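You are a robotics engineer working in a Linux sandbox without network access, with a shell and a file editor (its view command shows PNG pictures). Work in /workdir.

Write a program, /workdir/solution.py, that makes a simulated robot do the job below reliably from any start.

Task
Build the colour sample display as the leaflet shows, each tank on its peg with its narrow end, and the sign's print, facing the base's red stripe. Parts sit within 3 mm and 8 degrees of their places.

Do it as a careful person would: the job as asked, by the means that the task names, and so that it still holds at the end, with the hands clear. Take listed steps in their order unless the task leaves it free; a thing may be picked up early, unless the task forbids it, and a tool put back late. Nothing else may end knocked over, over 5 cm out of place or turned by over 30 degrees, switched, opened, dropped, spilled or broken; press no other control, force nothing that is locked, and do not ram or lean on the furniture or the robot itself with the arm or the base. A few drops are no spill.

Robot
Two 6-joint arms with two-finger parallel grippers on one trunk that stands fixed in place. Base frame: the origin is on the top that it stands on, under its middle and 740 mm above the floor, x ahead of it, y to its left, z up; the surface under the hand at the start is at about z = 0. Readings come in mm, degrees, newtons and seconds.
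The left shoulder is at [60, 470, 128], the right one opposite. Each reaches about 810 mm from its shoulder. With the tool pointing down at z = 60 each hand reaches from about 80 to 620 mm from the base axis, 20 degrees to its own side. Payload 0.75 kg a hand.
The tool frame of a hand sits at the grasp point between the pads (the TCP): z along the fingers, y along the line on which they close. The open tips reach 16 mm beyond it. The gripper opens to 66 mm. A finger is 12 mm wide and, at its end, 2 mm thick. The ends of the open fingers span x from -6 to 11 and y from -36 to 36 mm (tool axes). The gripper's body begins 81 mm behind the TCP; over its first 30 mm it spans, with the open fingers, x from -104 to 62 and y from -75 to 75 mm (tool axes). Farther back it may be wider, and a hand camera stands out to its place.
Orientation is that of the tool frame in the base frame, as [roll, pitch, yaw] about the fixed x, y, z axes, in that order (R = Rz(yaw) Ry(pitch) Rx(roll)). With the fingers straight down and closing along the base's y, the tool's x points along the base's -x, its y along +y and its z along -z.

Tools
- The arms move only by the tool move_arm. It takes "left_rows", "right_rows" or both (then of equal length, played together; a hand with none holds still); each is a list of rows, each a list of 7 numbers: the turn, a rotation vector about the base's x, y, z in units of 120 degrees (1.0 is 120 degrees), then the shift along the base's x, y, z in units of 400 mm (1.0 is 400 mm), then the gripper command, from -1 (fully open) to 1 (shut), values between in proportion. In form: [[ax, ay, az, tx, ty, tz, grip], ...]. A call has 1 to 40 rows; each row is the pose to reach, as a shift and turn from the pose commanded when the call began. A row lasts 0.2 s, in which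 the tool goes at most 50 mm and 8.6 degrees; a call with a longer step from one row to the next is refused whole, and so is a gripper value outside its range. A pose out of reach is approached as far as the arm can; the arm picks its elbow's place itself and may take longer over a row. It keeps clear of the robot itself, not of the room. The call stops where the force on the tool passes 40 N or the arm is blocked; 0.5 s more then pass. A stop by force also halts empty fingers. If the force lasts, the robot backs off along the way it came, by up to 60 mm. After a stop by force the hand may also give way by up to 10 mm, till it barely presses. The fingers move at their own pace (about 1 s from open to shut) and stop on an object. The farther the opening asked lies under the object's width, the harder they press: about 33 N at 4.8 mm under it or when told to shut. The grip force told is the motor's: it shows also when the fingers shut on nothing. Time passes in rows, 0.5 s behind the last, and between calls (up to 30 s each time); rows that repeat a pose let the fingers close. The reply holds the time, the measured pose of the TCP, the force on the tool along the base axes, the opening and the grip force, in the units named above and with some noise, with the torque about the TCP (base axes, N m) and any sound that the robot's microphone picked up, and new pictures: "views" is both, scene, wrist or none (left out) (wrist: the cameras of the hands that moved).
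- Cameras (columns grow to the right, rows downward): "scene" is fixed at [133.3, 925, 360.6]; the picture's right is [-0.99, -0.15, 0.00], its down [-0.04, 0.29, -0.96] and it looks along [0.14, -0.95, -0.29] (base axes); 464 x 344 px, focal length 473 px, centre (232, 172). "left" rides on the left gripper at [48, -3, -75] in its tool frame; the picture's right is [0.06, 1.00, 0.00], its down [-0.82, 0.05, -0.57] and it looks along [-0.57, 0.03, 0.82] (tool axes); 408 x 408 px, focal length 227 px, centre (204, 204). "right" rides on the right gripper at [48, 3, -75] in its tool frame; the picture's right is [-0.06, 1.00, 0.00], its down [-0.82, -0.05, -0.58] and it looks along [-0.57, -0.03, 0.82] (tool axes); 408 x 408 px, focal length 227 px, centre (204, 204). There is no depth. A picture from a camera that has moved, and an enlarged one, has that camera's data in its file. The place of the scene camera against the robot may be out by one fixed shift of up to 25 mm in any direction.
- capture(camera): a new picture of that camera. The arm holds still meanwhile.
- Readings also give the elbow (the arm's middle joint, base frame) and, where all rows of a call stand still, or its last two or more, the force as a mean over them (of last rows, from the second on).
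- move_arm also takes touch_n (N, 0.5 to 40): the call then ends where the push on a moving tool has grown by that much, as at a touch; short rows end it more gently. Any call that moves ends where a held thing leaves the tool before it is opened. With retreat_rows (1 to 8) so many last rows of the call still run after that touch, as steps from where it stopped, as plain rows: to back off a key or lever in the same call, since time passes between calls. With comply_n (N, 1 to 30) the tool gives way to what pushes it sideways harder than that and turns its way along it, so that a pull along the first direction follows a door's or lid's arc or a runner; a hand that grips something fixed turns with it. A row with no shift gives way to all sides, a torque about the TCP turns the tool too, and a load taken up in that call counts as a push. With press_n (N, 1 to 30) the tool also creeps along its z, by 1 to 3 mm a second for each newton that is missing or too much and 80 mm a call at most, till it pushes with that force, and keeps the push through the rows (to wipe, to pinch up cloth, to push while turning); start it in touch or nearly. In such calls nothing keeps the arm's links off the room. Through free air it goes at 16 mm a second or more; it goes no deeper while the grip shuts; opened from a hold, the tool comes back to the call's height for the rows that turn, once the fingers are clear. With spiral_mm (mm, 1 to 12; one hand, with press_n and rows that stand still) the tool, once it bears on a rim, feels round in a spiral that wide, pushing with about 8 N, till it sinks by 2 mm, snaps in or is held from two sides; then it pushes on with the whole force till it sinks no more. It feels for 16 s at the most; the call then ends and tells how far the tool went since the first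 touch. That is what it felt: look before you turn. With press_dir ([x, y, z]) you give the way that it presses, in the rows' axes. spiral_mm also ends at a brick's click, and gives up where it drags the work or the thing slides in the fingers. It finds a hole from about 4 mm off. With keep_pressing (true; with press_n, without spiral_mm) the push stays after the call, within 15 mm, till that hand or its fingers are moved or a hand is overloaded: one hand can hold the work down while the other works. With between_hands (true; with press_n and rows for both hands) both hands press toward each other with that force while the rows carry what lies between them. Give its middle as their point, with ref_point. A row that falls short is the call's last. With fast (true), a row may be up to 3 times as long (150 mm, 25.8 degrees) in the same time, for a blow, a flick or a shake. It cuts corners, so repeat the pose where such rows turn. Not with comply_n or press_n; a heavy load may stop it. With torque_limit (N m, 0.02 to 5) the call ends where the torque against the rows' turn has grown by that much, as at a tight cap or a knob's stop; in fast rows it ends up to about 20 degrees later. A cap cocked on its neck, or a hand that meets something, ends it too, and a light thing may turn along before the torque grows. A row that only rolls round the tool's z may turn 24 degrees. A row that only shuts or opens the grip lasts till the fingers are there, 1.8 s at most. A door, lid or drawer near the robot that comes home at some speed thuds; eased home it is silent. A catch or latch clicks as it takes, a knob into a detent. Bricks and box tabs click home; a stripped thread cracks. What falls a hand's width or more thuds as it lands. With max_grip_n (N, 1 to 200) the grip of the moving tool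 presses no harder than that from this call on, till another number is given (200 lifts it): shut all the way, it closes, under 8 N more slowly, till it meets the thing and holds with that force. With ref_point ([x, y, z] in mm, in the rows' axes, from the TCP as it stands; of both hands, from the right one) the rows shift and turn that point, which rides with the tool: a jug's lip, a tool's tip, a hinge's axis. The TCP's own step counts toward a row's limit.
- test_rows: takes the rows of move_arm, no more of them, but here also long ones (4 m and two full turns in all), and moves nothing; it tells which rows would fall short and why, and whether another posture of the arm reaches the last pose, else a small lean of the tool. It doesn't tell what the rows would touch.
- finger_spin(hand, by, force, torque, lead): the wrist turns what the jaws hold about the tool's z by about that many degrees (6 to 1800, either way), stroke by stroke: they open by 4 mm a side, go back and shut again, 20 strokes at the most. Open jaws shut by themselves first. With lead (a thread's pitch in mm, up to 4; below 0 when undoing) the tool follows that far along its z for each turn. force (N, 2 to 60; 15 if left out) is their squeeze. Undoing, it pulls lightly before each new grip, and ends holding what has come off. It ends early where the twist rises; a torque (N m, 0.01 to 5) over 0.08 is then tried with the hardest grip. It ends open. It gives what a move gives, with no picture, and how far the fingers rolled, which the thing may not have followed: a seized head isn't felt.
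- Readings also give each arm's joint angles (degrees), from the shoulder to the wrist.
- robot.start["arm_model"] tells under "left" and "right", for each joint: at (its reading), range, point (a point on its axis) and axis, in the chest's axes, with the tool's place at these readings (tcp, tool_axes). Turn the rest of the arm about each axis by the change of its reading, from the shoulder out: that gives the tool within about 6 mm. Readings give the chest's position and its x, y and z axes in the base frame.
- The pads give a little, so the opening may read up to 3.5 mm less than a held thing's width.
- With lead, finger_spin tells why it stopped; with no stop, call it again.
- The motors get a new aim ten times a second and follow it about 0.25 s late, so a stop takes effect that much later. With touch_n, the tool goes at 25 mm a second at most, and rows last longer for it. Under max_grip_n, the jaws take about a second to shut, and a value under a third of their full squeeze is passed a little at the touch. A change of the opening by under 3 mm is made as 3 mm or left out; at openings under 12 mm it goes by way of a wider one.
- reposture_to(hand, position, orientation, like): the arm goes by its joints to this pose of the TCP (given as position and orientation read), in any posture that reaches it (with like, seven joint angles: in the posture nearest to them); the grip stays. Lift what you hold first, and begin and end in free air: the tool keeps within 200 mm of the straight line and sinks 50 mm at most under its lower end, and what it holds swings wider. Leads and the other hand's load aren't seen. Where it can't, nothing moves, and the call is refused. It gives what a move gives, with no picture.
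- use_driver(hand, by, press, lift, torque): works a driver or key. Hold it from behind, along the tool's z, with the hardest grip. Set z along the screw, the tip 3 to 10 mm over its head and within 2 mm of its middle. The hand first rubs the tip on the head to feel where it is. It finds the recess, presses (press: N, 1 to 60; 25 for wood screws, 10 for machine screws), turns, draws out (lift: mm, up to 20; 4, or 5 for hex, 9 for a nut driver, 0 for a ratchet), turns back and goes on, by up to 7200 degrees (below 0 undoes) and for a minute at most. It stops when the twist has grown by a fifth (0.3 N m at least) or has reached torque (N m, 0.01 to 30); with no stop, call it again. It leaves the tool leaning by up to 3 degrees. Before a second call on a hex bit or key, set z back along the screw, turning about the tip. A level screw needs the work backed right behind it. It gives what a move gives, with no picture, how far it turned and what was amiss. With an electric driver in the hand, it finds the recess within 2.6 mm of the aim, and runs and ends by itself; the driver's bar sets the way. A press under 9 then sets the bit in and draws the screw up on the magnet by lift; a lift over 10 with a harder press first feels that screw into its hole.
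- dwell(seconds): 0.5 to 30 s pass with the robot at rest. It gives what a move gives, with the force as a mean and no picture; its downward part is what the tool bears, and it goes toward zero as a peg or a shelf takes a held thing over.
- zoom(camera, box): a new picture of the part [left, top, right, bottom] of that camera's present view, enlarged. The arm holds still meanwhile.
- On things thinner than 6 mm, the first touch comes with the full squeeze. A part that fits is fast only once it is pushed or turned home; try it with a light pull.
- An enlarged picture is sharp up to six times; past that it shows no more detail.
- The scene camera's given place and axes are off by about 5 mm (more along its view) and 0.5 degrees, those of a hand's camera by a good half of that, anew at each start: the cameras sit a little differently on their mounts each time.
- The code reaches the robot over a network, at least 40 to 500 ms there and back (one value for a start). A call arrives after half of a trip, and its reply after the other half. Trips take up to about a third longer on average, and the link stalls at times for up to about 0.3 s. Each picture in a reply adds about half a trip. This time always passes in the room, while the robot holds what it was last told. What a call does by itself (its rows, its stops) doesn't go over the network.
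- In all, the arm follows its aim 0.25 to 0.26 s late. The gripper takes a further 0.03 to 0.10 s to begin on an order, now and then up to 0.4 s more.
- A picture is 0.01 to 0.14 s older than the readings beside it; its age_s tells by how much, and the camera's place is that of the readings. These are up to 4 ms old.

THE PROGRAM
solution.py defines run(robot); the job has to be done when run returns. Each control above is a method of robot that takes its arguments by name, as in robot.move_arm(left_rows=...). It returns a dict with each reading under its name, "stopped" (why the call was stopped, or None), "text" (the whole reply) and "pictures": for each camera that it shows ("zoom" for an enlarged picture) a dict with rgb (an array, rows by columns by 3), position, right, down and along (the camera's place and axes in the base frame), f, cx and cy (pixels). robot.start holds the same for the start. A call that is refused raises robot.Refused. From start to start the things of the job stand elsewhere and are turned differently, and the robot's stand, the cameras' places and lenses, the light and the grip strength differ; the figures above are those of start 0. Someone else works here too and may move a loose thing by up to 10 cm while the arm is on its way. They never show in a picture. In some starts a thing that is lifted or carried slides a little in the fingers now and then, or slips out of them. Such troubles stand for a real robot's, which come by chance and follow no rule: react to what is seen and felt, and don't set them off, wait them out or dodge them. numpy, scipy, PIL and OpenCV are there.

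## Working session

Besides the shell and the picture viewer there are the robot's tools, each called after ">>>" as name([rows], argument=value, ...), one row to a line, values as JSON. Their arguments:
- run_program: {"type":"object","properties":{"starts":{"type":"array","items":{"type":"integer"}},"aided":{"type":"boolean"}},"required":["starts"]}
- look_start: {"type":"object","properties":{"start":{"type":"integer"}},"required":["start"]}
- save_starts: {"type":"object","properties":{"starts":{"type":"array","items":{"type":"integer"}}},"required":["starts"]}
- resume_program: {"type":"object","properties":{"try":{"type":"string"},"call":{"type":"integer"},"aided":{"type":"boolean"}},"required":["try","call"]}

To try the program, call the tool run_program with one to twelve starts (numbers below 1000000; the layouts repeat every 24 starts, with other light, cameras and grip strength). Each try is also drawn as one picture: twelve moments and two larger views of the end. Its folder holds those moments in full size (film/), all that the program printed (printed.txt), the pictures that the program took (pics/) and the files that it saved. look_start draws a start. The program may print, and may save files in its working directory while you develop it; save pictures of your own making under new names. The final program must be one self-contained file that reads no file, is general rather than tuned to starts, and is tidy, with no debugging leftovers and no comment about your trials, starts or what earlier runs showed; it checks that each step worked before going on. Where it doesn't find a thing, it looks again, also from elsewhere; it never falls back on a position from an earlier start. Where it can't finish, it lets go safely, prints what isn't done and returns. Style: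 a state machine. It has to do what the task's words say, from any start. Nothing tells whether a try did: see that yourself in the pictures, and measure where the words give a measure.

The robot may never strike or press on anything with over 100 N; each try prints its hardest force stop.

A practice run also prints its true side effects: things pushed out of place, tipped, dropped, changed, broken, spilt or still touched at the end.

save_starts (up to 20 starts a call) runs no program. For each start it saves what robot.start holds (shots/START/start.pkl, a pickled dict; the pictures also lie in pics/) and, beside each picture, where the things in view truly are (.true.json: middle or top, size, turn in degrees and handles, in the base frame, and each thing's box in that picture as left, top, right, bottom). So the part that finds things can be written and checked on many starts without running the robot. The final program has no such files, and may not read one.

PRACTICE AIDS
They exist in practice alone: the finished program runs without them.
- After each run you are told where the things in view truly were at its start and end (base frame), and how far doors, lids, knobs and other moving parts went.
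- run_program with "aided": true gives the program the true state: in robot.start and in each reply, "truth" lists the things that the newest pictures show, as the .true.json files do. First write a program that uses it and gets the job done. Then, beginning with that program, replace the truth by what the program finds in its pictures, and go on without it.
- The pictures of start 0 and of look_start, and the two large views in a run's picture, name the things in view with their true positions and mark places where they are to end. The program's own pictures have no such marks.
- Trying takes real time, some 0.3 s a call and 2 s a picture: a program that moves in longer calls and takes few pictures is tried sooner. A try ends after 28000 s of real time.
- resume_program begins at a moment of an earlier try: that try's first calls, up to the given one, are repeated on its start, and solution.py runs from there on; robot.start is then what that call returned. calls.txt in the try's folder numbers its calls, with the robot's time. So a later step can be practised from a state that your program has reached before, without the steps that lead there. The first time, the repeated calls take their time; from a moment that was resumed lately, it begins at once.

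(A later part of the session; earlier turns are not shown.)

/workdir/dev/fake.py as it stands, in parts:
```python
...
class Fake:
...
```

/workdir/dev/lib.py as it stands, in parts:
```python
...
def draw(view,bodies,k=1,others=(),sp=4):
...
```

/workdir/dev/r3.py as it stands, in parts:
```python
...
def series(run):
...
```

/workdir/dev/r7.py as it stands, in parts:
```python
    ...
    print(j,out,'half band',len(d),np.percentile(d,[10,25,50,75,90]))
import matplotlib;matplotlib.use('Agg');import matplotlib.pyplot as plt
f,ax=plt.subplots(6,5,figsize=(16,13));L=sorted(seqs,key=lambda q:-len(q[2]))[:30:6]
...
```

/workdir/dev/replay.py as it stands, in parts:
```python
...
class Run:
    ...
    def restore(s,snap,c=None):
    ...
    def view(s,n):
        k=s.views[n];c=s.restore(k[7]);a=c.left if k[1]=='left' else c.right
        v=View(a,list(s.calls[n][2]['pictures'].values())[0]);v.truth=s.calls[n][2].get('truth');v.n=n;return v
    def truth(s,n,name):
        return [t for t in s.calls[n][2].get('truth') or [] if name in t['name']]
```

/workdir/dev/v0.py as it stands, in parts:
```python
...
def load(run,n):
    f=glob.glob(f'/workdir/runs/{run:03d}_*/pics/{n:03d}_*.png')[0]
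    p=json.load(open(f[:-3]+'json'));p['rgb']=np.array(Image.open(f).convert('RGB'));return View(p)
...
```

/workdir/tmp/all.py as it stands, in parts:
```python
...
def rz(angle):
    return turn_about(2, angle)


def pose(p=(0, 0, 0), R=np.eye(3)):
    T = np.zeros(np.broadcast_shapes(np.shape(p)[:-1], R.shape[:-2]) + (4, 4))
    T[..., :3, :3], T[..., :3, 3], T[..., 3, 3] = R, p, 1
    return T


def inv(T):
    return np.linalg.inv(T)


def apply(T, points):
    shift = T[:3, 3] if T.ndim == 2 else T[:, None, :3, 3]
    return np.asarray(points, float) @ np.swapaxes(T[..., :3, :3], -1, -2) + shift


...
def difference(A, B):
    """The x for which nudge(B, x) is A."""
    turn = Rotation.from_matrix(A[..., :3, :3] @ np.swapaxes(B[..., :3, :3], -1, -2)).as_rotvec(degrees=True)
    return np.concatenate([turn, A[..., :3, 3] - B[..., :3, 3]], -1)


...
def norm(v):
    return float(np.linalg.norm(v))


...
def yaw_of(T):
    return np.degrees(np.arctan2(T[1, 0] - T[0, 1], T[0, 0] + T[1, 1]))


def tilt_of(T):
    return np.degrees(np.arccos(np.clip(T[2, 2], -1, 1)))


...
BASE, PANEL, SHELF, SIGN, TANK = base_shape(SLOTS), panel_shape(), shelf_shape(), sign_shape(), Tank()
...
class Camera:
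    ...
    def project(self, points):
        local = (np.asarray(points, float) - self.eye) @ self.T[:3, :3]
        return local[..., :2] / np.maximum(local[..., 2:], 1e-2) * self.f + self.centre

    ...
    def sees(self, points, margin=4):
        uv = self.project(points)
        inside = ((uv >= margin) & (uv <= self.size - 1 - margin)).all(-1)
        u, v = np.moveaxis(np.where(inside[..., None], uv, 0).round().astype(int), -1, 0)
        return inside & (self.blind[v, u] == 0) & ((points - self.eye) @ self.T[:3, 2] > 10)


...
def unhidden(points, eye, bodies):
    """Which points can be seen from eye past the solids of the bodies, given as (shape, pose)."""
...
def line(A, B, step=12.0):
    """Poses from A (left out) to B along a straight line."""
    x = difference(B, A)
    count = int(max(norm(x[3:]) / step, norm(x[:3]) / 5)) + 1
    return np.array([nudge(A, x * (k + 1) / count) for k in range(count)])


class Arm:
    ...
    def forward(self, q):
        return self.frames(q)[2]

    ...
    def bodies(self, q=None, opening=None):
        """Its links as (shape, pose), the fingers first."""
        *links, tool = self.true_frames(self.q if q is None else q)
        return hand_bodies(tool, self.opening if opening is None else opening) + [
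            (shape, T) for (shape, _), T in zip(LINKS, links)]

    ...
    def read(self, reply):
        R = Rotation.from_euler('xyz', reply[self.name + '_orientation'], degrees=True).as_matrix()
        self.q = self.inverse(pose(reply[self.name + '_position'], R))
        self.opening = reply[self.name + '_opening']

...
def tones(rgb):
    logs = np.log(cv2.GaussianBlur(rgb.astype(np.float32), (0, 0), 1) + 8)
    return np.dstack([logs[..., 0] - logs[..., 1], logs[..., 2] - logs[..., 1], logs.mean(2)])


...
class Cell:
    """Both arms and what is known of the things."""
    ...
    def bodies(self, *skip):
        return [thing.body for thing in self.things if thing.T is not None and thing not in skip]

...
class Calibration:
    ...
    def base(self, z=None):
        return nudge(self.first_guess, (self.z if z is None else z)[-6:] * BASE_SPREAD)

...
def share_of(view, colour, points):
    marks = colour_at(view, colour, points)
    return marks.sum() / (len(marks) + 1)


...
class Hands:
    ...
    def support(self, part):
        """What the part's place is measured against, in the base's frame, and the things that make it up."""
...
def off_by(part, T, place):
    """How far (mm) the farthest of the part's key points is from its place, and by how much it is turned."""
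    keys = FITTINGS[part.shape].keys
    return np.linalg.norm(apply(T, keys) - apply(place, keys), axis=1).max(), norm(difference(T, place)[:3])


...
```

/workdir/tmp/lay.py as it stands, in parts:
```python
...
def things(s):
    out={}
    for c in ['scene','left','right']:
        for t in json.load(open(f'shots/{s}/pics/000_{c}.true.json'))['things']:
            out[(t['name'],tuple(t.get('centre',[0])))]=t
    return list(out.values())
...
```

```bash
cd /workdir; python3 - <<'E'
import re
s=open('dev/r7.py').read();s=s[:s.index('import matplotlib')]
s+='''
L=sorted(seqs,key=lambda q:-len(q[2]))[:32:8];W,H=400,210
im=np.full((6*H,4*W,3),255,np.uint8)
for i,(s,nm,S) in enumerate(L):
    S=S[:30]
    for j in range(6):
        A=np.array([x['aim'][j] for x in S]);Q=np.array([x['J'][j] for x in S]);A=A-(A-Q).mean();m=(A.max()+A.min())/2;k=min(60,(H-10)/max(np.ptp(A),np.ptp(Q)))
        for g in np.arange(-6,7):
            y=int(j*H+H/2-g*k)
            if j*H<y<j*H+H: cv2.line(im,(i*W,y),(i*W+W-8,y),(220,220,220),1)
        for Yv,col in((A,(0,0,255)),(Q,(255,0,0))):
            P=np.c_[i*W+5+np.arange(len(S))*13,j*H+H/2-(Yv-m)*k].astype(np.int32);cv2.polylines(im,[P],False,col,1,cv2.LINE_AA)
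            for p in P: cv2.circle(im,tuple(map(int,p)),2,col,-1)
    print(s,nm,S[0]['n'])
cv2.imwrite('/workdir/tmp/o.png',im)
'''
open('dev/r7.py','w').write(s)
E
python3 dev/r7.py | tail -4
```

```text
2 left 223
2 left 318
6 left 102
5 left 174
```

View /workdir/tmp/o.png

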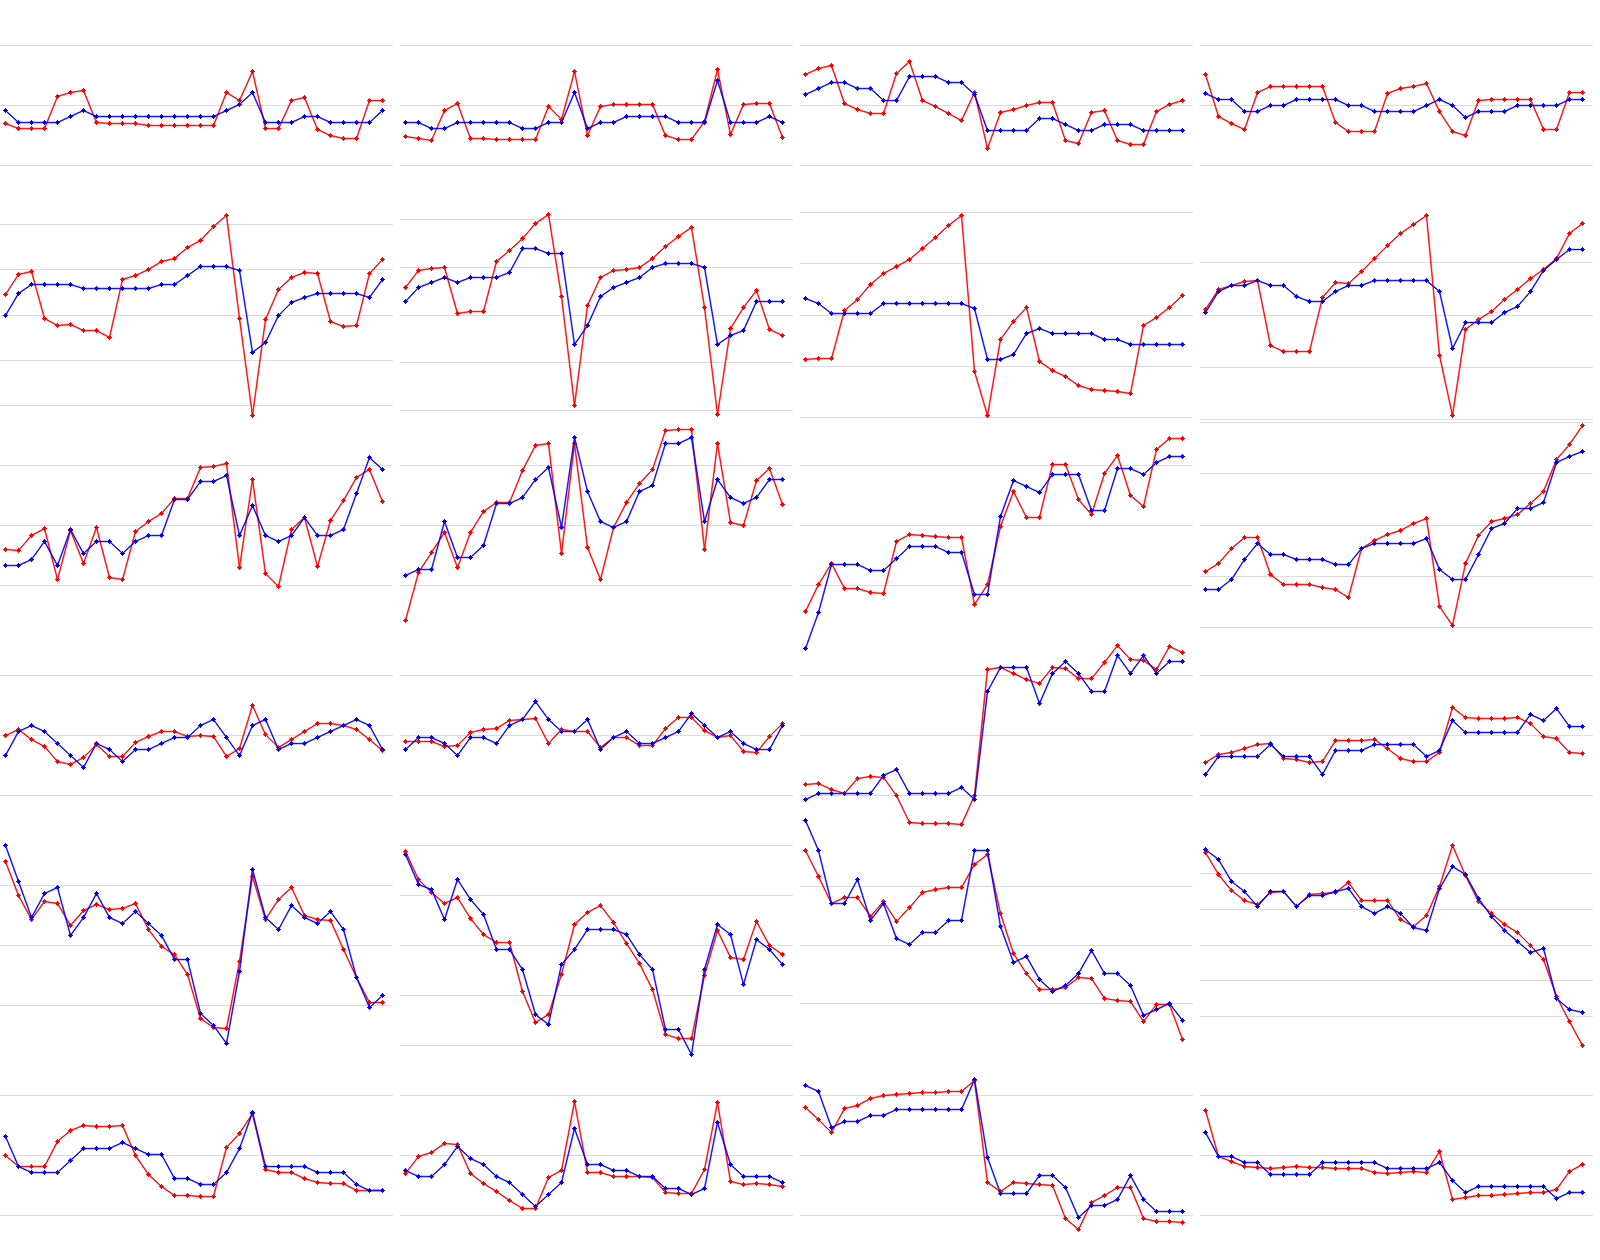

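```bash
cd /workdir; cat > dev/r8.py <<'E'
from replay import *
ALL=pickle.load(open('/workdir/tmp/series.pkl','rb'));c=Cell(Fake(0));D=[]
for s in range(8):
  for a in c.arms:
    S=[x for x in ALL[s] if x['arm']==a.name]
    for p,x in zip(S,S[1:]):
        if x['seg']==p['seg'] and abs(x['da']).max()<3.5:
            d=difference(a.forward(x['aim']),a.forward(x['aim']-x['da']))
            D.append(np.r_[x['da'],x['J']-p['J'],norm(d[:3]),norm(d[3:]),x['rows'],x['dt'],s,x['q']])
D=np.array(D);da,dq=D[:,:6],D[:,6:12];sd=lambda v:1.25*np.mean(abs(v))
print('by largest da')
for lo,hi in((0,1e-4),(1e-4,.1),(.1,.2),(.2,.4),(.4,.8),(.8,1.5),(1.5,3.5)):
    m=(abs(da).max(1)>=lo)&(abs(da).max(1)<hi);print(lo,hi,m.sum(),np.array([sd((dq-da)[m,j]) for j in range(6)]),'unmoved',np.array([sd(dq[m&(abs(da[:,j])<.03),j]) for j in range(6)]))
print('by rows')
for r in(1,2,3,4,5):
    m=(D[:,14]==r)&(abs(da).max(1)>0.01);print(r,m.sum(),np.array([sd((dq-da)[m,j]) for j in range(6)]),np.median(D[m,15]))
print('by start')
for s in range(8):
    m=(D[:,16]==s)&(abs(da).max(1)>0.01);print(s,m.sum(),np.array([sd((dq-da)[m,j]) for j in range(6)]))
m=(abs(da).max(1)>0.01);print(np.corrcoef((dq-da)[m].T))
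E
python3 dev/r8.py 2>&1 | grep -v -i "warn\|ret = \|return _meth"
```

```text
by largest da
0 0.0001 439 [0.07 0.11 0.18 0.15 0.22 0.14] unmoved [0.07 0.11 0.18 0.15 0.22 0.14]
0.0001 0.1 9 [0.08 0.08 0.15 0.08 0.15 0.06] unmoved [0.06 0.08 0.16 0.03 0.16 0.06]
0.1 0.2 119 [0.06 0.14 0.16 0.14 0.21 0.11] unmoved [0.04 0.01 0.08 0.07 0.22 0.08]
0.2 0.4 713 [0.07 0.19 0.17 0.16 0.23 0.13] unmoved [0.05 0.09 0.08 0.1  0.19 0.06]
0.4 0.8 1665 [0.27 0.2  0.28 0.18 0.26 0.21] unmoved [0.04 0.11 0.1  0.1  0.25 0.09]
0.8 1.5 904 [0.23 0.67 0.42 0.2  0.31 0.26] unmoved [0.04 0.12 0.18 0.13 0.25 0.1 ]
1.5 3.5 380 [0.36 1.54 0.72 0.43 0.4  0.38] unmoved [0.08 0.11 0.35 0.19 0.6  0.12]
by rows
1 0 [nan nan nan nan nan nan] nan
2 3087 [0.2  0.23 0.27 0.18 0.26 0.2 ] 1.0
3 500 [0.28 1.05 0.46 0.24 0.31 0.27] 1.2999999999999545
4 147 [0.4  2.02 0.85 0.49 0.47 0.39] 2.1000000000000227
5 56 [0.51 2.73 1.05 0.69 0.4  0.39] 1.7000000000000455
by start
0 93 [0.16 0.49 0.4  0.11 0.33 0.17]
1 873 [0.24 0.44 0.33 0.23 0.28 0.24]
2 616 [0.22 0.43 0.34 0.18 0.28 0.21]
3 428 [0.24 0.42 0.31 0.26 0.28 0.21]
4 421 [0.23 0.44 0.34 0.2  0.29 0.24]
5 165 [0.21 0.5  0.32 0.17 0.32 0.22]
6 634 [0.21 0.46 0.31 0.19 0.27 0.2 ]
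7 560 [0.21 0.42 0.35 0.21 0.26 0.23]
[[ 1.   -0.06  0.01 -0.19 -0.02  0.18]
 [-0.06  1.    0.18  0.06  0.18 -0.02]
 [ 0.01  0.18  1.    0.02 -0.24  0.02]
 [-0.19  0.06  0.02  1.   -0.09 -0.3 ]
 [-0.02  0.18 -0.24 -0.09  1.    0.02]
 [ 0.18 -0.02  0.02 -0.3   0.02  1.  ]]
```

```bash
cd /workdir; cat > dev/r9.py <<'E'
from replay import *
import re
rng=np.random.default_rng(1);free=[]
for s in range(8):
    R=Run(f'14_{s}');tr=open(f'/workdir/runs/014_start{s}/trace.txt').read().split('\n');st='';rows=[]
    for l in tr:
        if '== ' in l: st=l.split('== ')[1]
        m=re.match(r'\[(\d+) .*(press|settle) (\d+) steps',l)
        if m:
            n,k=int(m[1]),int(m[3]);out=[]
            for i in range(n-k+1,n+1):
                _,kw,r=R.calls[i];a='left' if 'left_rows' in kw else 'right';p=next(R.calls[j][2] for j in range(i-1,0,-1) if R.calls[j][0]=='move_arm')
                dz=r[a+'_position'][2]-p[a+'_position'][2];out.append(f'{dz:.1f}/{r[a+"_wrist_force"][2]:.0f}')
                if m[2]=='settle' and dz<-1.5 and st.startswith('seat'): free.append((s,r[a+'_wrist_force'][2]))
            if m[2]=='press': rows.append(f'{s} {st[:14]:14} {l.split("]")[2].split()[0]:>5} '+' '.join(out))
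    for i in sorted(rng.permutation(len(rows))[:5]): print(rows[i])
free=np.array(free)
for s in range(8): print(s,np.percentile(free[free[:,0]==s,1],[0,10,50,90,100]))
E
python3 dev/r9.py
```

```text
0 seat side pane  12.1 0.2/-0 -2.9/0 -1.3/3 -0.1/9 0.0/10 0.0/6 -0.1/6
0 seat side pane  12.0 0.2/-2 0.0/-0 -1.2/1 -1.0/8 -0.1/4 -0.1/9 0.1/7 -0.1/11
0 seat side pane   0.2 -2.8/-0 -0.1/-2 -0.1/6 -5.6/3 -4.4/2 -2.1/8 0.0/7 0.1/10
0 seat side pane  12.0 -3.3/9 -0.1/10 0.0/4 0.0/5 -0.2/12
0 seat side pane  -0.3 -3.0/3 -0.9/2 -3.8/2 -4.5/2 -5.3/2 -1.3/10 0.0/12 0.0/14
1 relay purple t   2.6 -2.2/3 -2.1/3 -3.1/3 -0.3/6 -0.5/12 0.0/16 -0.1/20
1 seat yellow ta   0.3 -1.5/3 -2.3/3 -1.1/3 -2.0/5 -1.5/9 -0.1/4 0.4/9
1 seat sign       27.0 -2.0/2 -1.5/7 -0.2/6 0.1/9 -0.1/8 0.0/3
1 seat sign       27.0 -1.7/3 -0.8/4 0.1/3 0.1/0 0.0/1 -0.1/6
1 seat sign       26.1 -3.5/0 -0.5/8 0.0/7 -0.5/6 0.1/1 0.0/2
2 seat shelf      -0.4 -2.7/1 -4.7/2 -3.3/7 0.1/7 0.3/2
2 seat shelf       0.6 -2.1/0 -1.8/-0 -3.1/3 -2.0/1 0.0/9 0.1/10
2 seat blue tank  -1.3 0.6/1 -3.2/1 0.0/-1 -0.6/2 -3.7/0 -1.0/2 -2.4/-2 -0.1/1 -1.8/4 -0.1/8 -0.1/10
2 seat purple ta  -0.8 -1.5/-0 -4.3/2 -3.0/3 -0.7/8 -0.1/2 -0.1/3
2 seat black tan  -0.6 -2.6/4 -0.7/4 -1.5/3 -1.6/4 -4.0/5 -0.1/6 -0.1/8
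3 seat blue tank  -2.2 -2.3/4 -2.9/2 -2.6/5 -1.8/4 -3.0/5
3 seat purple ta  -1.7 -0.5/-0 -0.6/0 -2.4/1 -2.2/4 -2.0/5 -1.8/6 -2.0/6 -0.4/4
3 seat purple ta  -0.6 -0.6/3 -3.1/1 -0.1/5 -1.4/2 -4.7/2 -1.5/4 -0.3/10 0.0/6
3 seat purple ta  -0.6 -2.7/3 -1.3/3 -3.5/2 0.0/4 -3.7/4 -2.6/4 -1.2/4 -0.2/9 -0.1/10
3 seat black tan  -1.6 -0.7/3 -2.5/5 0.0/4 -4.0/4 -4.5/3 -0.1/5 -0.1/5
4 seat side pane  10.4 -0.2/6 0.1/8 -1.1/9 -1.2/10 -1.2/10 -2.7/10 -0.1/18 -0.1/21 -0.1/21 -0.1/25
4 seat shelf       0.4 -1.0/2 -1.9/3 -3.5/-2 -3.0/2 -0.5/4 0.0/9
4 seat shelf       0.7 -2.0/3 -3.4/1 -3.2/3 -0.6/6 -0.1/11 -0.1/12
4 relay black ta   1.8 -1.6/2 -2.7/3 -2.1/3 -0.8/9 -0.1/14 -0.6/22 0.0/28 -0.1/35
4 seat green tan  -1.3 -2.9/2 -1.7/3 -1.9/3 -3.8/2 -1.6/6 -0.1/3 -0.1/6
5 seat side pane   0.1 -4.0/3 -4.5/2 -3.1/1 -2.1/5 -0.1/4 -0.1/11
5 seat side pane   0.2 -2.2/2 -2.2/3 -4.2/-1 -5.5/3 -1.8/7 -0.1/10 0.0/12
5 seat side pane  13.1 -1.5/3 -0.7/7 -0.2/6 -0.1/10 -0.1/12 -0.1/13
5 seat side pane   0.6 -2.6/4 -3.3/2 -5.9/2 -2.2/5 0.0/11 -0.1/14
5 seat shelf       3.4 -1.4/5 -0.8/9 0.0/10 -2.8/8 0.0/9 0.0/14 -0.1/16 0.0/21
6 seat side pane  12.5 -0.2/-2 0.6/1 -1.9/-0 -0.7/7 -0.8/7 -0.1/6 0.0/9 0.0/6 -0.1/8
6 seat side pane   1.4 1.2/-1 -1.8/2 -0.4/2 0.1/5 -4.0/3 -2.9/0 -4.2/4 -1.6/5 -0.3/10 0.0/12
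6 seat shelf       0.5 -1.8/2 -1.3/2 -3.3/1 -2.7/9 0.0/8 0.0/8
6 seat red tank    0.3 -5.0/-1 0.7/0 -1.8/1 -2.0/3 -0.4/6 -0.1/7
6 seat sign       23.5 -2.9/2 -3.7/2 -1.2/4 -0.2/7 -0.4/10 -0.2/11 -0.2/14
7 seat side pane   0.4 -2.3/4 -2.7/3 -4.3/3 -3.8/4 -0.5/12 -0.2/16 0.3/10
7 seat black tan  -0.8 -1.0/3 -2.4/2 -4.0/2 -2.2/4 -0.6/9 -0.1/10 -0.2/5
7 seat black tan  -2.6 -1.5/-1 -2.4/3 -1.1/2 0.0/4 -6.1/3 -2.2/4
7 seat black tan  -0.4 -2.7/1 -1.4/3 -1.9/1 -6.6/2 -0.5/4 -0.1/6
7 seat red tank    1.3 -3.6/2 -3.0/2 -2.1/7 -0.2/13 -0.1/16
0 [-3.1  -2.08  0.3   2.26  3.1 ]
1 [-3.1  -0.9   2.2   3.12  4.4 ]
2 [-3.1  -1.7   1.45  3.11  4.1 ]
3 [-3.1  -0.36  2.5   3.58  4.5 ]
4 [-5.4  -1.33  1.85  3.03  4.  ]
5 [-2.9  -2.24  1.3   2.78  3.8 ]
6 [-4.   -1.72  1.8   2.82  3.8 ]
7 [-1.8  -0.98  1.4   3.3   4.1 ]
```

```bash
cd /workdir; cat > dev/r10.py <<'E'
from replay import *
def true_rel(R,n,part,c,T):
    """true centre (base frame of the display), yaw, tilt of the listed thing nearest to T"""
    key={PANEL:'side panel',SHELF:'pegged',SIGN:'header'}.get(part.shape,part.colour+' sample')
    ts=[t for i in (n,n-1) for t in R.truth(i,key)];bs=[t for i in range(n,0,-1) if i>n-40 for t in R.truth(i,'display base')]
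    if not ts or not bs: return None
    t=min(ts,key=lambda t:norm(np.array(t['centre'])-apply(T,part.shape.middle)));B=pose(np.array(bs[0]['centre'])+10*Z,rz(bs[0]['yaw']))
    mid=np.array([0,0,13.4]) if part.shape is TANK else part.shape.middle
    return apply(inv(B),t['centre'])-apply(part.place,mid),(t['yaw']-bs[0]['yaw']+90)%180-90,t['tilt'],mid
if __name__=='__main__':
  for s in (1,2,3,4,6,7):
    R=Run(f'14_{s}');rows=[]
    for m in R.measures:
        n=m[4];c=R.restore(R.views[n][7]);part=c.things[m[1]]
        if part.shape is TANK:
            tr=true_rel(R,n,part,c,m[2]);Tm=inv(c.base.T)@m[2];me=apply(Tm,tr[3])-apply(part.place,tr[3])
            rows.append((part.holder is None,*(me-tr[0]),yaw_of(Tm)-tr[1]))
            if part.holder is None and (off_by(part,m[2],c.base.T@part.place)[0]>3 or tr[0][2]>2): print(s,n,part.name,'true',*tr[:3],'mine',me,round(yaw_of(Tm)),round(tilt_of(Tm)))
    rows=np.array(rows)
    for f in(0,1): d=rows[rows[:,0]==f,1:];print('  ',s,'free' if f else 'held',len(d),'mean',d.mean(0),'sd',d.std(0))
E
python3 dev/r10.py
```

```text
1 415 purple tank true [-0.5  -0.91 -0.4 ] -1.0 0 mine [-0.25  1.52 -3.15] -1 2
   1 held 31 mean [ 0.36  0.22  0.   -0.33] sd [0.49 1.41 1.07 0.63]
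   1 free 9 mean [ 0.94  0.11 -0.37 -0.33] sd [0.76 1.18 1.43 0.48]
2 572 blue tank true [-0.51  0.58 -0.4 ] -1.0 0 mine [-0.4   0.04 -3.49] 0 2
2 667 purple tank true [-0.5   0.52 -0.4 ] 0.0 0 mine [-0.36 -1.08 -5.45] 0 1
2 740 black tank true [-0.49  0.47 -0.4 ] 0.0 0 mine [-0.42 -0.8  -5.06] 0 1
2 895 red tank true [-0.38 -0.43 -0.4 ] -1.0 0 mine [-0.07 -0.01 -3.46] -2 2
2 1031 yellow tank true [ 0.64 -0.52 -0.4 ] -1.0 0 mine [ 0.96 -0.33 -5.19] 0 2
   2 held 42 mean [ 0.48  0.41 -0.71  0.25] sd [0.6  0.89 1.33 0.62]
   2 free 12 mean [ 0.2  -0.08 -1.99  0.5 ] sd [0.46 0.94 2.38 0.57]
3 533 orange tank true [ 0.41 -0.23 -0.4 ] -1.0 0 mine [0.55 0.3  3.95] -1 1
   3 held 37 mean [ 0.11  1.52 -0.54  0.11] sd [0.68 1.63 0.8  0.84]
   3 free 8 mean [ 0.09 -0.01  1.28 -0.19] sd [0.64 0.61 2.11 0.56]
4 464 blue tank true [-0.06  1.1  -0.4 ] 0.0 0 mine [-0.43  0.79 -4.33] 0 2
   4 held 27 mean [ 0.31  0.01 -0.78  0.18] sd [0.79 1.04 1.04 0.66]
   4 free 9 mean [ 0.39 -0.48  0.97  0.15] sd [0.59 0.87 2.07 0.54]
   6 held 41 mean [ 0.23 -1.06 -0.14 -0.4 ] sd [0.58 1.49 0.93 0.62]
   6 free 8 mean [-0.03 -0.14  0.28 -0.03] sd [0.53 0.69 1.59 1.11]
7 496 black tank true [-0.46  0.65 -0.4 ] 1.0 0 mine [-1.35 -0.13 -2.72] 0 1
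7 537 black tank true [ 0.59  1.6  -0.4 ] 0.0 0 mine [ 0.22 -0.23 -2.92] 1 3
7 597 black tank true [-0.41  1.65 -0.4 ] 2.0 0 mine [ 0.03  1.17 -6.21] 0 2
7 666 black tank true [-0.52 -0.35 -0.4 ] 0.0 0 mine [ 0.34  2.52 -4.45] 0 2
7 708 black tank true [ 0.48 -0.4  -0.4 ] 1.0 0 mine [-0.04  2.3  -4.15] 0 2
7 740 black tank true [-0.52 -0.35 -0.4 ] 1.0 0 mine [-0.03  1.12 -4.83] 0 2
7 783 black tank true [-0.52 -0.35 -0.4 ] 0.0 0 mine [ 0.32  3.44 -3.  ] 0 4
7 863 black tank true [-0.52 -0.35 -0.4 ] 0.0 0 mine [-0.07  2.29 -6.38] -1 2
   7 held 57 mean [-0.28  0.67 -0.4  -0.58] sd [0.69 1.51 1.17 0.62]
   7 free 15 mean [ 0.06  0.28 -2.15 -0.08] sd [0.57 1.79 2.31 0.89]
```

```bash
cd /workdir; cat > dev/r1.py <<'E'
from replay import *
ims=[];R=None
for a in sys.argv[1:]:
    run,n=a.split(':');n=int(n);R=Run(run)
    m=[m for m in R.measures if m[4]==n];F=[f for f in R.fits if f[7]==n];f=F[-1]
    for vn,VT in zip(f[1],f[2]):
        v=R.view(vn);c=R.cell;part=R.part;v.T=VT
        sup,mem=Hands(c,None).support(part)
        im=draw(v,[(part.shape,m[0][2] if m else f[5]),(sup,c.base.T)],2,c.bodies(part,*mem));ims.append(cv2.resize(im,(520,520),interpolation=cv2.INTER_AREA))
while len(ims)%3: ims.append(0*ims[0])
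im=np.vstack([np.hstack(ims[i:i+3]) for i in range(0,len(ims),3)])
cv2.imwrite('/workdir/tmp/o.png',im[...,::-1])
E
python3 dev/r1.py 14_2:667 14_7:597 14_3:533 14_2:957 14_0:151
```

```text
(no output)
```

View /workdir/tmp/o.png

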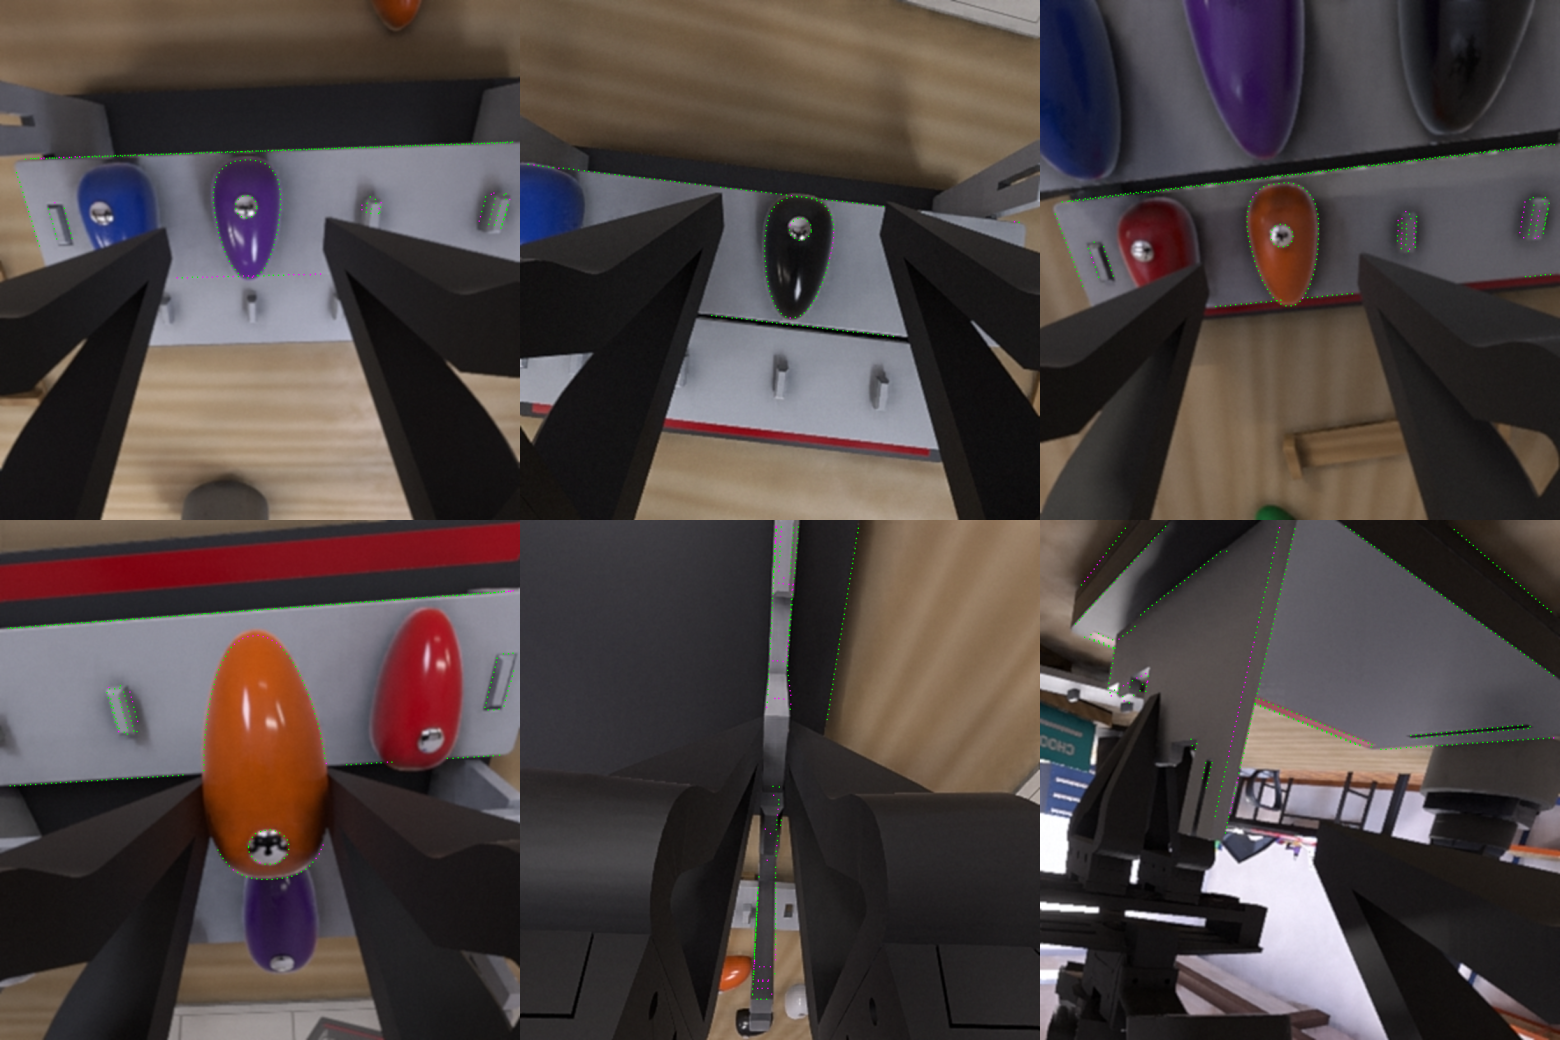

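```bash
cd /workdir; for s in 1 7; do grep -n -B4 -m1 "no way" runs/014_start$s/trace.txt | cut -c1-200; done; grep -c "no way" runs/014_start?/trace.txt; sed -n '/\[311 /,/\[346 /p' runs/014_start5/trace.txt | cut -c1-260; grep -B9 -m1 "did not get round" runs/014_start1/trace.txt | cut -c1-200;  grep -B5 -m1 "left the tool" runs/014_start2/trace.txt | cut -c1-260; grep -B5 -m1 "force on" runs/014_start1/trace.txt | cut -c1-360
```

```text
67-[196 346s]   measure anchor 0.93/304 0.4 anchor 0.86/463 1.2 q 0.91/485 d [ 0.2 -1.3 -0.  -0.9  0.4  0.5] rel [ 1.3 -0.  -0.  -0.5 -0.8  0.5] 0.7s
68-[196 346s] == find_part shelf
69-[198 351s]  recognise shelf True [502.2 119.8  16.2] y-91.9 t17.6 d [ 0.1  7.6 -0.1  1.4  0.6  1.9] q [0.82] 0.5s
70-[198 351s]  plan None 0.3s
71:[198 351s] !!! SETBACK there is no way to take it to its place openings [65.8, 66.1]
412-[1004 1517s]   measure anchor 0.76/264 1.8 q 0.87/87 d [ 1.   1.3  0.5 -0.1 -0.1  0.4] rel [-1.2  1.1  0.5  0.  -0.1  0.4] 0.2s
413-[1004 1517s] == find_part orange tank
414-[1007 1523s]  recognise orange tank True [ 615.4 -199.    -1.6] y13.9 t0.2 d [-0.1  0.2 -1.5 -0.3  1.3 -1.6] q [0.86, 0.42] 0.6s
415-[1007 1523s]  plan None 0.1s
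416:[1007 1523s] !!! SETBACK there is no way to take it to its place openings [45.0, 65.8]
runs/014_start0/trace.txt:5
runs/014_start1/trace.txt:3
runs/014_start2/trace.txt:0
runs/014_start3/trace.txt:0
runs/014_start4/trace.txt:0
runs/014_start5/trace.txt:1
runs/014_start6/trace.txt:3
runs/014_start7/trace.txt:1
[202 357s]  recognise shelf True [502.2 120.1  16.3] y-91.9 t18.0 d [ 0.2  0.8  0.2 -0.7  0.4  0.5] q [0.82] 0.1s
[202 357s]  plan None 0.4s
[202 357s] !!! SETBACK there is no way to take it to its place openings [65.8, 66.1]
[202 357s] == find_part shelf
[204 363s]  recognise shelf True [502.2 119.6  16.9] y-91.8 t13.7 d [-0.1 -4.2  0.1  0.  -0.5  0.6] q [0.85] 0.1s
[204 363s]  plan ('7.2', 'left', 'D', 56, array([-25. ,   0. ,  -1.9]), 'lean 45', 'goal [337.5  58.7  94. ]') 0.4s
[204 363s] == pick shelf
[208 375s]  recognise shelf True [502.6 119.6  16.6] y-91.7 t16.3 d [ 0.2  2.6  0.1  0.3 -0.1 -0.3] q [0.87] 0.1s
[221 389s]   settle 12 steps, off 4.5
[221 389s] !!! SETBACK the fingers did not get round the part openings [64.7, 66.1]
[185 362s]  plan ('1.9', 'left', 'D', 56, array([ 0. ,  0. , -3.2]), 'lean 15', 'goal [289.2 -69.5  55.9]') 1.0s
[185 362s] == pick shelf
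[187 368s]  recognise shelf True [195.6 169.4  22.4] y168.7 t4.1 d [ 0.6 -1.1  0.2  1.1  0.8  2.3] q [0.82] 0.1s
[191 372s]   settle 3 steps, off 0.5
[192 374s]   closed 55.2
[194 376s] !!! SETBACK stopped in row 1 (left hand): the held thing left the tool; the commanded pose is now the measured one openings [0.0, 21.0]
[294 508s]  recognise blue tank True [120.8  64.7  -4.6] y59.6 t0.4 d [-0.  -0.4  0.6 -1.   4.  -4.6] q [0.88, 0.53] 0.9s
[294 508s]  plan ('3.2', 'left', 'D', 29.5, array([-0. ,  8. ,  7.9]), 'lean 10', 'goal [325.8 138.8  94. ]') 0.2s
[294 508s] == pick blue tank
[297 512s]  recognise blue tank True [122.5  63.   -4. ] y59.4 t0.3 d [ 0.1  0.1 -0.2  1.7 -1.7  0.6] q [0.87] 0.4s
[310 526s]   settle 12 steps, off 2.0
[311 527s] !!! SETBACK stopped in row 1 (left hand): the force on the tool passed its limit at 40 N (the readings are from after the stop); the commanded pose is now the measured one openings [36.5, 44.1]
```

```bash
cd /workdir; cat > dev/r11.py <<'E'
from replay import *
ims=[]
for a in sys.argv[1:]:
    run,n=a.split(':');n=int(n);R=Run(run);f=[f for f in R.fits if f[7]==n][-1]
    v=R.view(n);c=R.cell;part=R.part;b=c.bodies(part)
    pts=apply(f[5],part.kind.inside);pts=pts[unhidden(pts,v.eye,b)];pts=pts[v.sees(pts)];u,w=v.project(pts).round().astype(int).T
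    print(a,part.name,'q',round(f[6],2),'n',len(pts),'share',round(share_of(v,part.colour,pts),2) if part.shape is TANK else '','tone',np.median((tones(v.rgb)-v.arm.wood)[w,u],0),'rgb',np.median(v.rgb[w,u],0),'wood',v.arm.wood,'d',difference(f[5],f[4]),[ (t['centre'],t['yaw'],t['tilt']) for t in R.truth(n,part.name.split()[0])],apply(f[4],part.shape.middle))
    ims.append(cv2.resize(draw(v,[(part.shape,f[5])],2,b),(400,400),interpolation=cv2.INTER_AREA))
while len(ims)%4: ims.append(0*ims[0])
cv2.imwrite('/workdir/tmp/o.png',np.vstack([np.hstack(ims[i:i+4]) for i in range(0,len(ims),4)])[...,::-1])
E
python3 dev/r11.py 14_2:957 14_6:509 14_6:348 14_7:261 14_7:356 14_7:373 14_5:345 14_5:356
```

```text
14_2:957 orange tank q 0.79 n 40 share 0.24 tone [ 0.64 -1.08 -0.73] rgb [136.5  57.5   8.5] wood [ 0.16 -0.21  4.69] d [ 0.19  0.48  1.18  0.54 -0.43 -0.91] [([290.0, -45.0, 131.0], -91.0, 1)] [289.9  -42.67 130.05]
14_6:509 red tank q 0.0 n 0 share 0.0 tone [nan nan nan] rgb [nan nan nan] wood [ 0.18 -0.25  4.68] d [0. 0. 0. 0. 0. 0.] [([358.0, 63.0, 69.0], 167.0, 0)] [359.76  62.6   68.82]
14_6:348 purple tank q 0.0 n 40 share 0.0 tone [-0.01  0.01  0.01] rgb [123.  102.5  80. ] wood [ 0.18 -0.25  4.68] d [0. 0. 0. 0. 0. 0.] [([541.0, -198.0, 13.0], -68.0, 0)] [ 484.3  -253.02   12.64]
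14_7:261 blue tank q 0.11 n 40 share 0.0 tone [ 0.02 -0.02 -0.38] rgb [95.  78.5 61. ] wood [ 0.14 -0.2   4.81] d [-0.   -0.01 -6.31  2.56 -4.8   0.26] [([433.0, -55.0, 13.0], -98.0, 0)] [415.91  -1.48  10.1 ]
14_7:356 purple tank q 0.46 n 40 share 0.95 tone [ 0.34  1.03 -0.65] rgb [38.5 19.  54.5] wood [ 0.17 -0.23  4.42] d [ 0.01 -0.01  0.2  -3.56  1.86 -1.01] [([600.0, -368.0, 13.0], -54.0, 98)] [ 612.67 -362.94   14.06]
14_7:373 purple tank q 0.47 n 40 share 0.95 tone [ 0.32  1.02 -0.55] rgb [43. 23. 60.] wood [ 0.17 -0.23  4.42] d [ 0.    0.02  1.99  0.21 -0.12 -0.74] [([600.0, -368.0, 13.0], -54.0, 98)] [ 608.46 -361.1    12.91]
14_5:345 shelf q 0.15 n 34 share  tone [-0.    0.   -0.03] rgb [127.  108.5  91.5] wood [ 0.14 -0.2   4.78] d [-1.82  2.07 -0.23  4.6   1.32  1.71] [([306.0, 47.0, 57.0], 178.0, 0), ([249.0, -181.0, 7.0], -162.0, 0), ([376.0, 170.0, 8.0], 2.0, 0), ([376.0, -218.0, 8.0], 0.0, 0)] [ 248.72 -196.18   61.2 ]
14_5:356 shelf q 0.15 n 25 share  tone [-0.02  0.02  0.04] rgb [122. 115.  99.] wood [ 0.14 -0.2   4.78] d [1.01 0.54 1.12 0.54 0.   0.12] [([306.0, 47.0, 57.0], 178.0, 0), ([249.0, -181.0, 7.0], -162.0, 0), ([376.0, -218.0, 8.0], 0.0, 0)] [ 251.69 -187.9    58.32]
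numpy/_core/fromnumeric.py:3860: RuntimeWarning: Mean of empty slice.
  return _methods._mean(a, axis=axis, dtype=dtype,
numpy/_core/_methods.py:136: RuntimeWarning: invalid value encountered in divide
  ret = um.true_divide(
```

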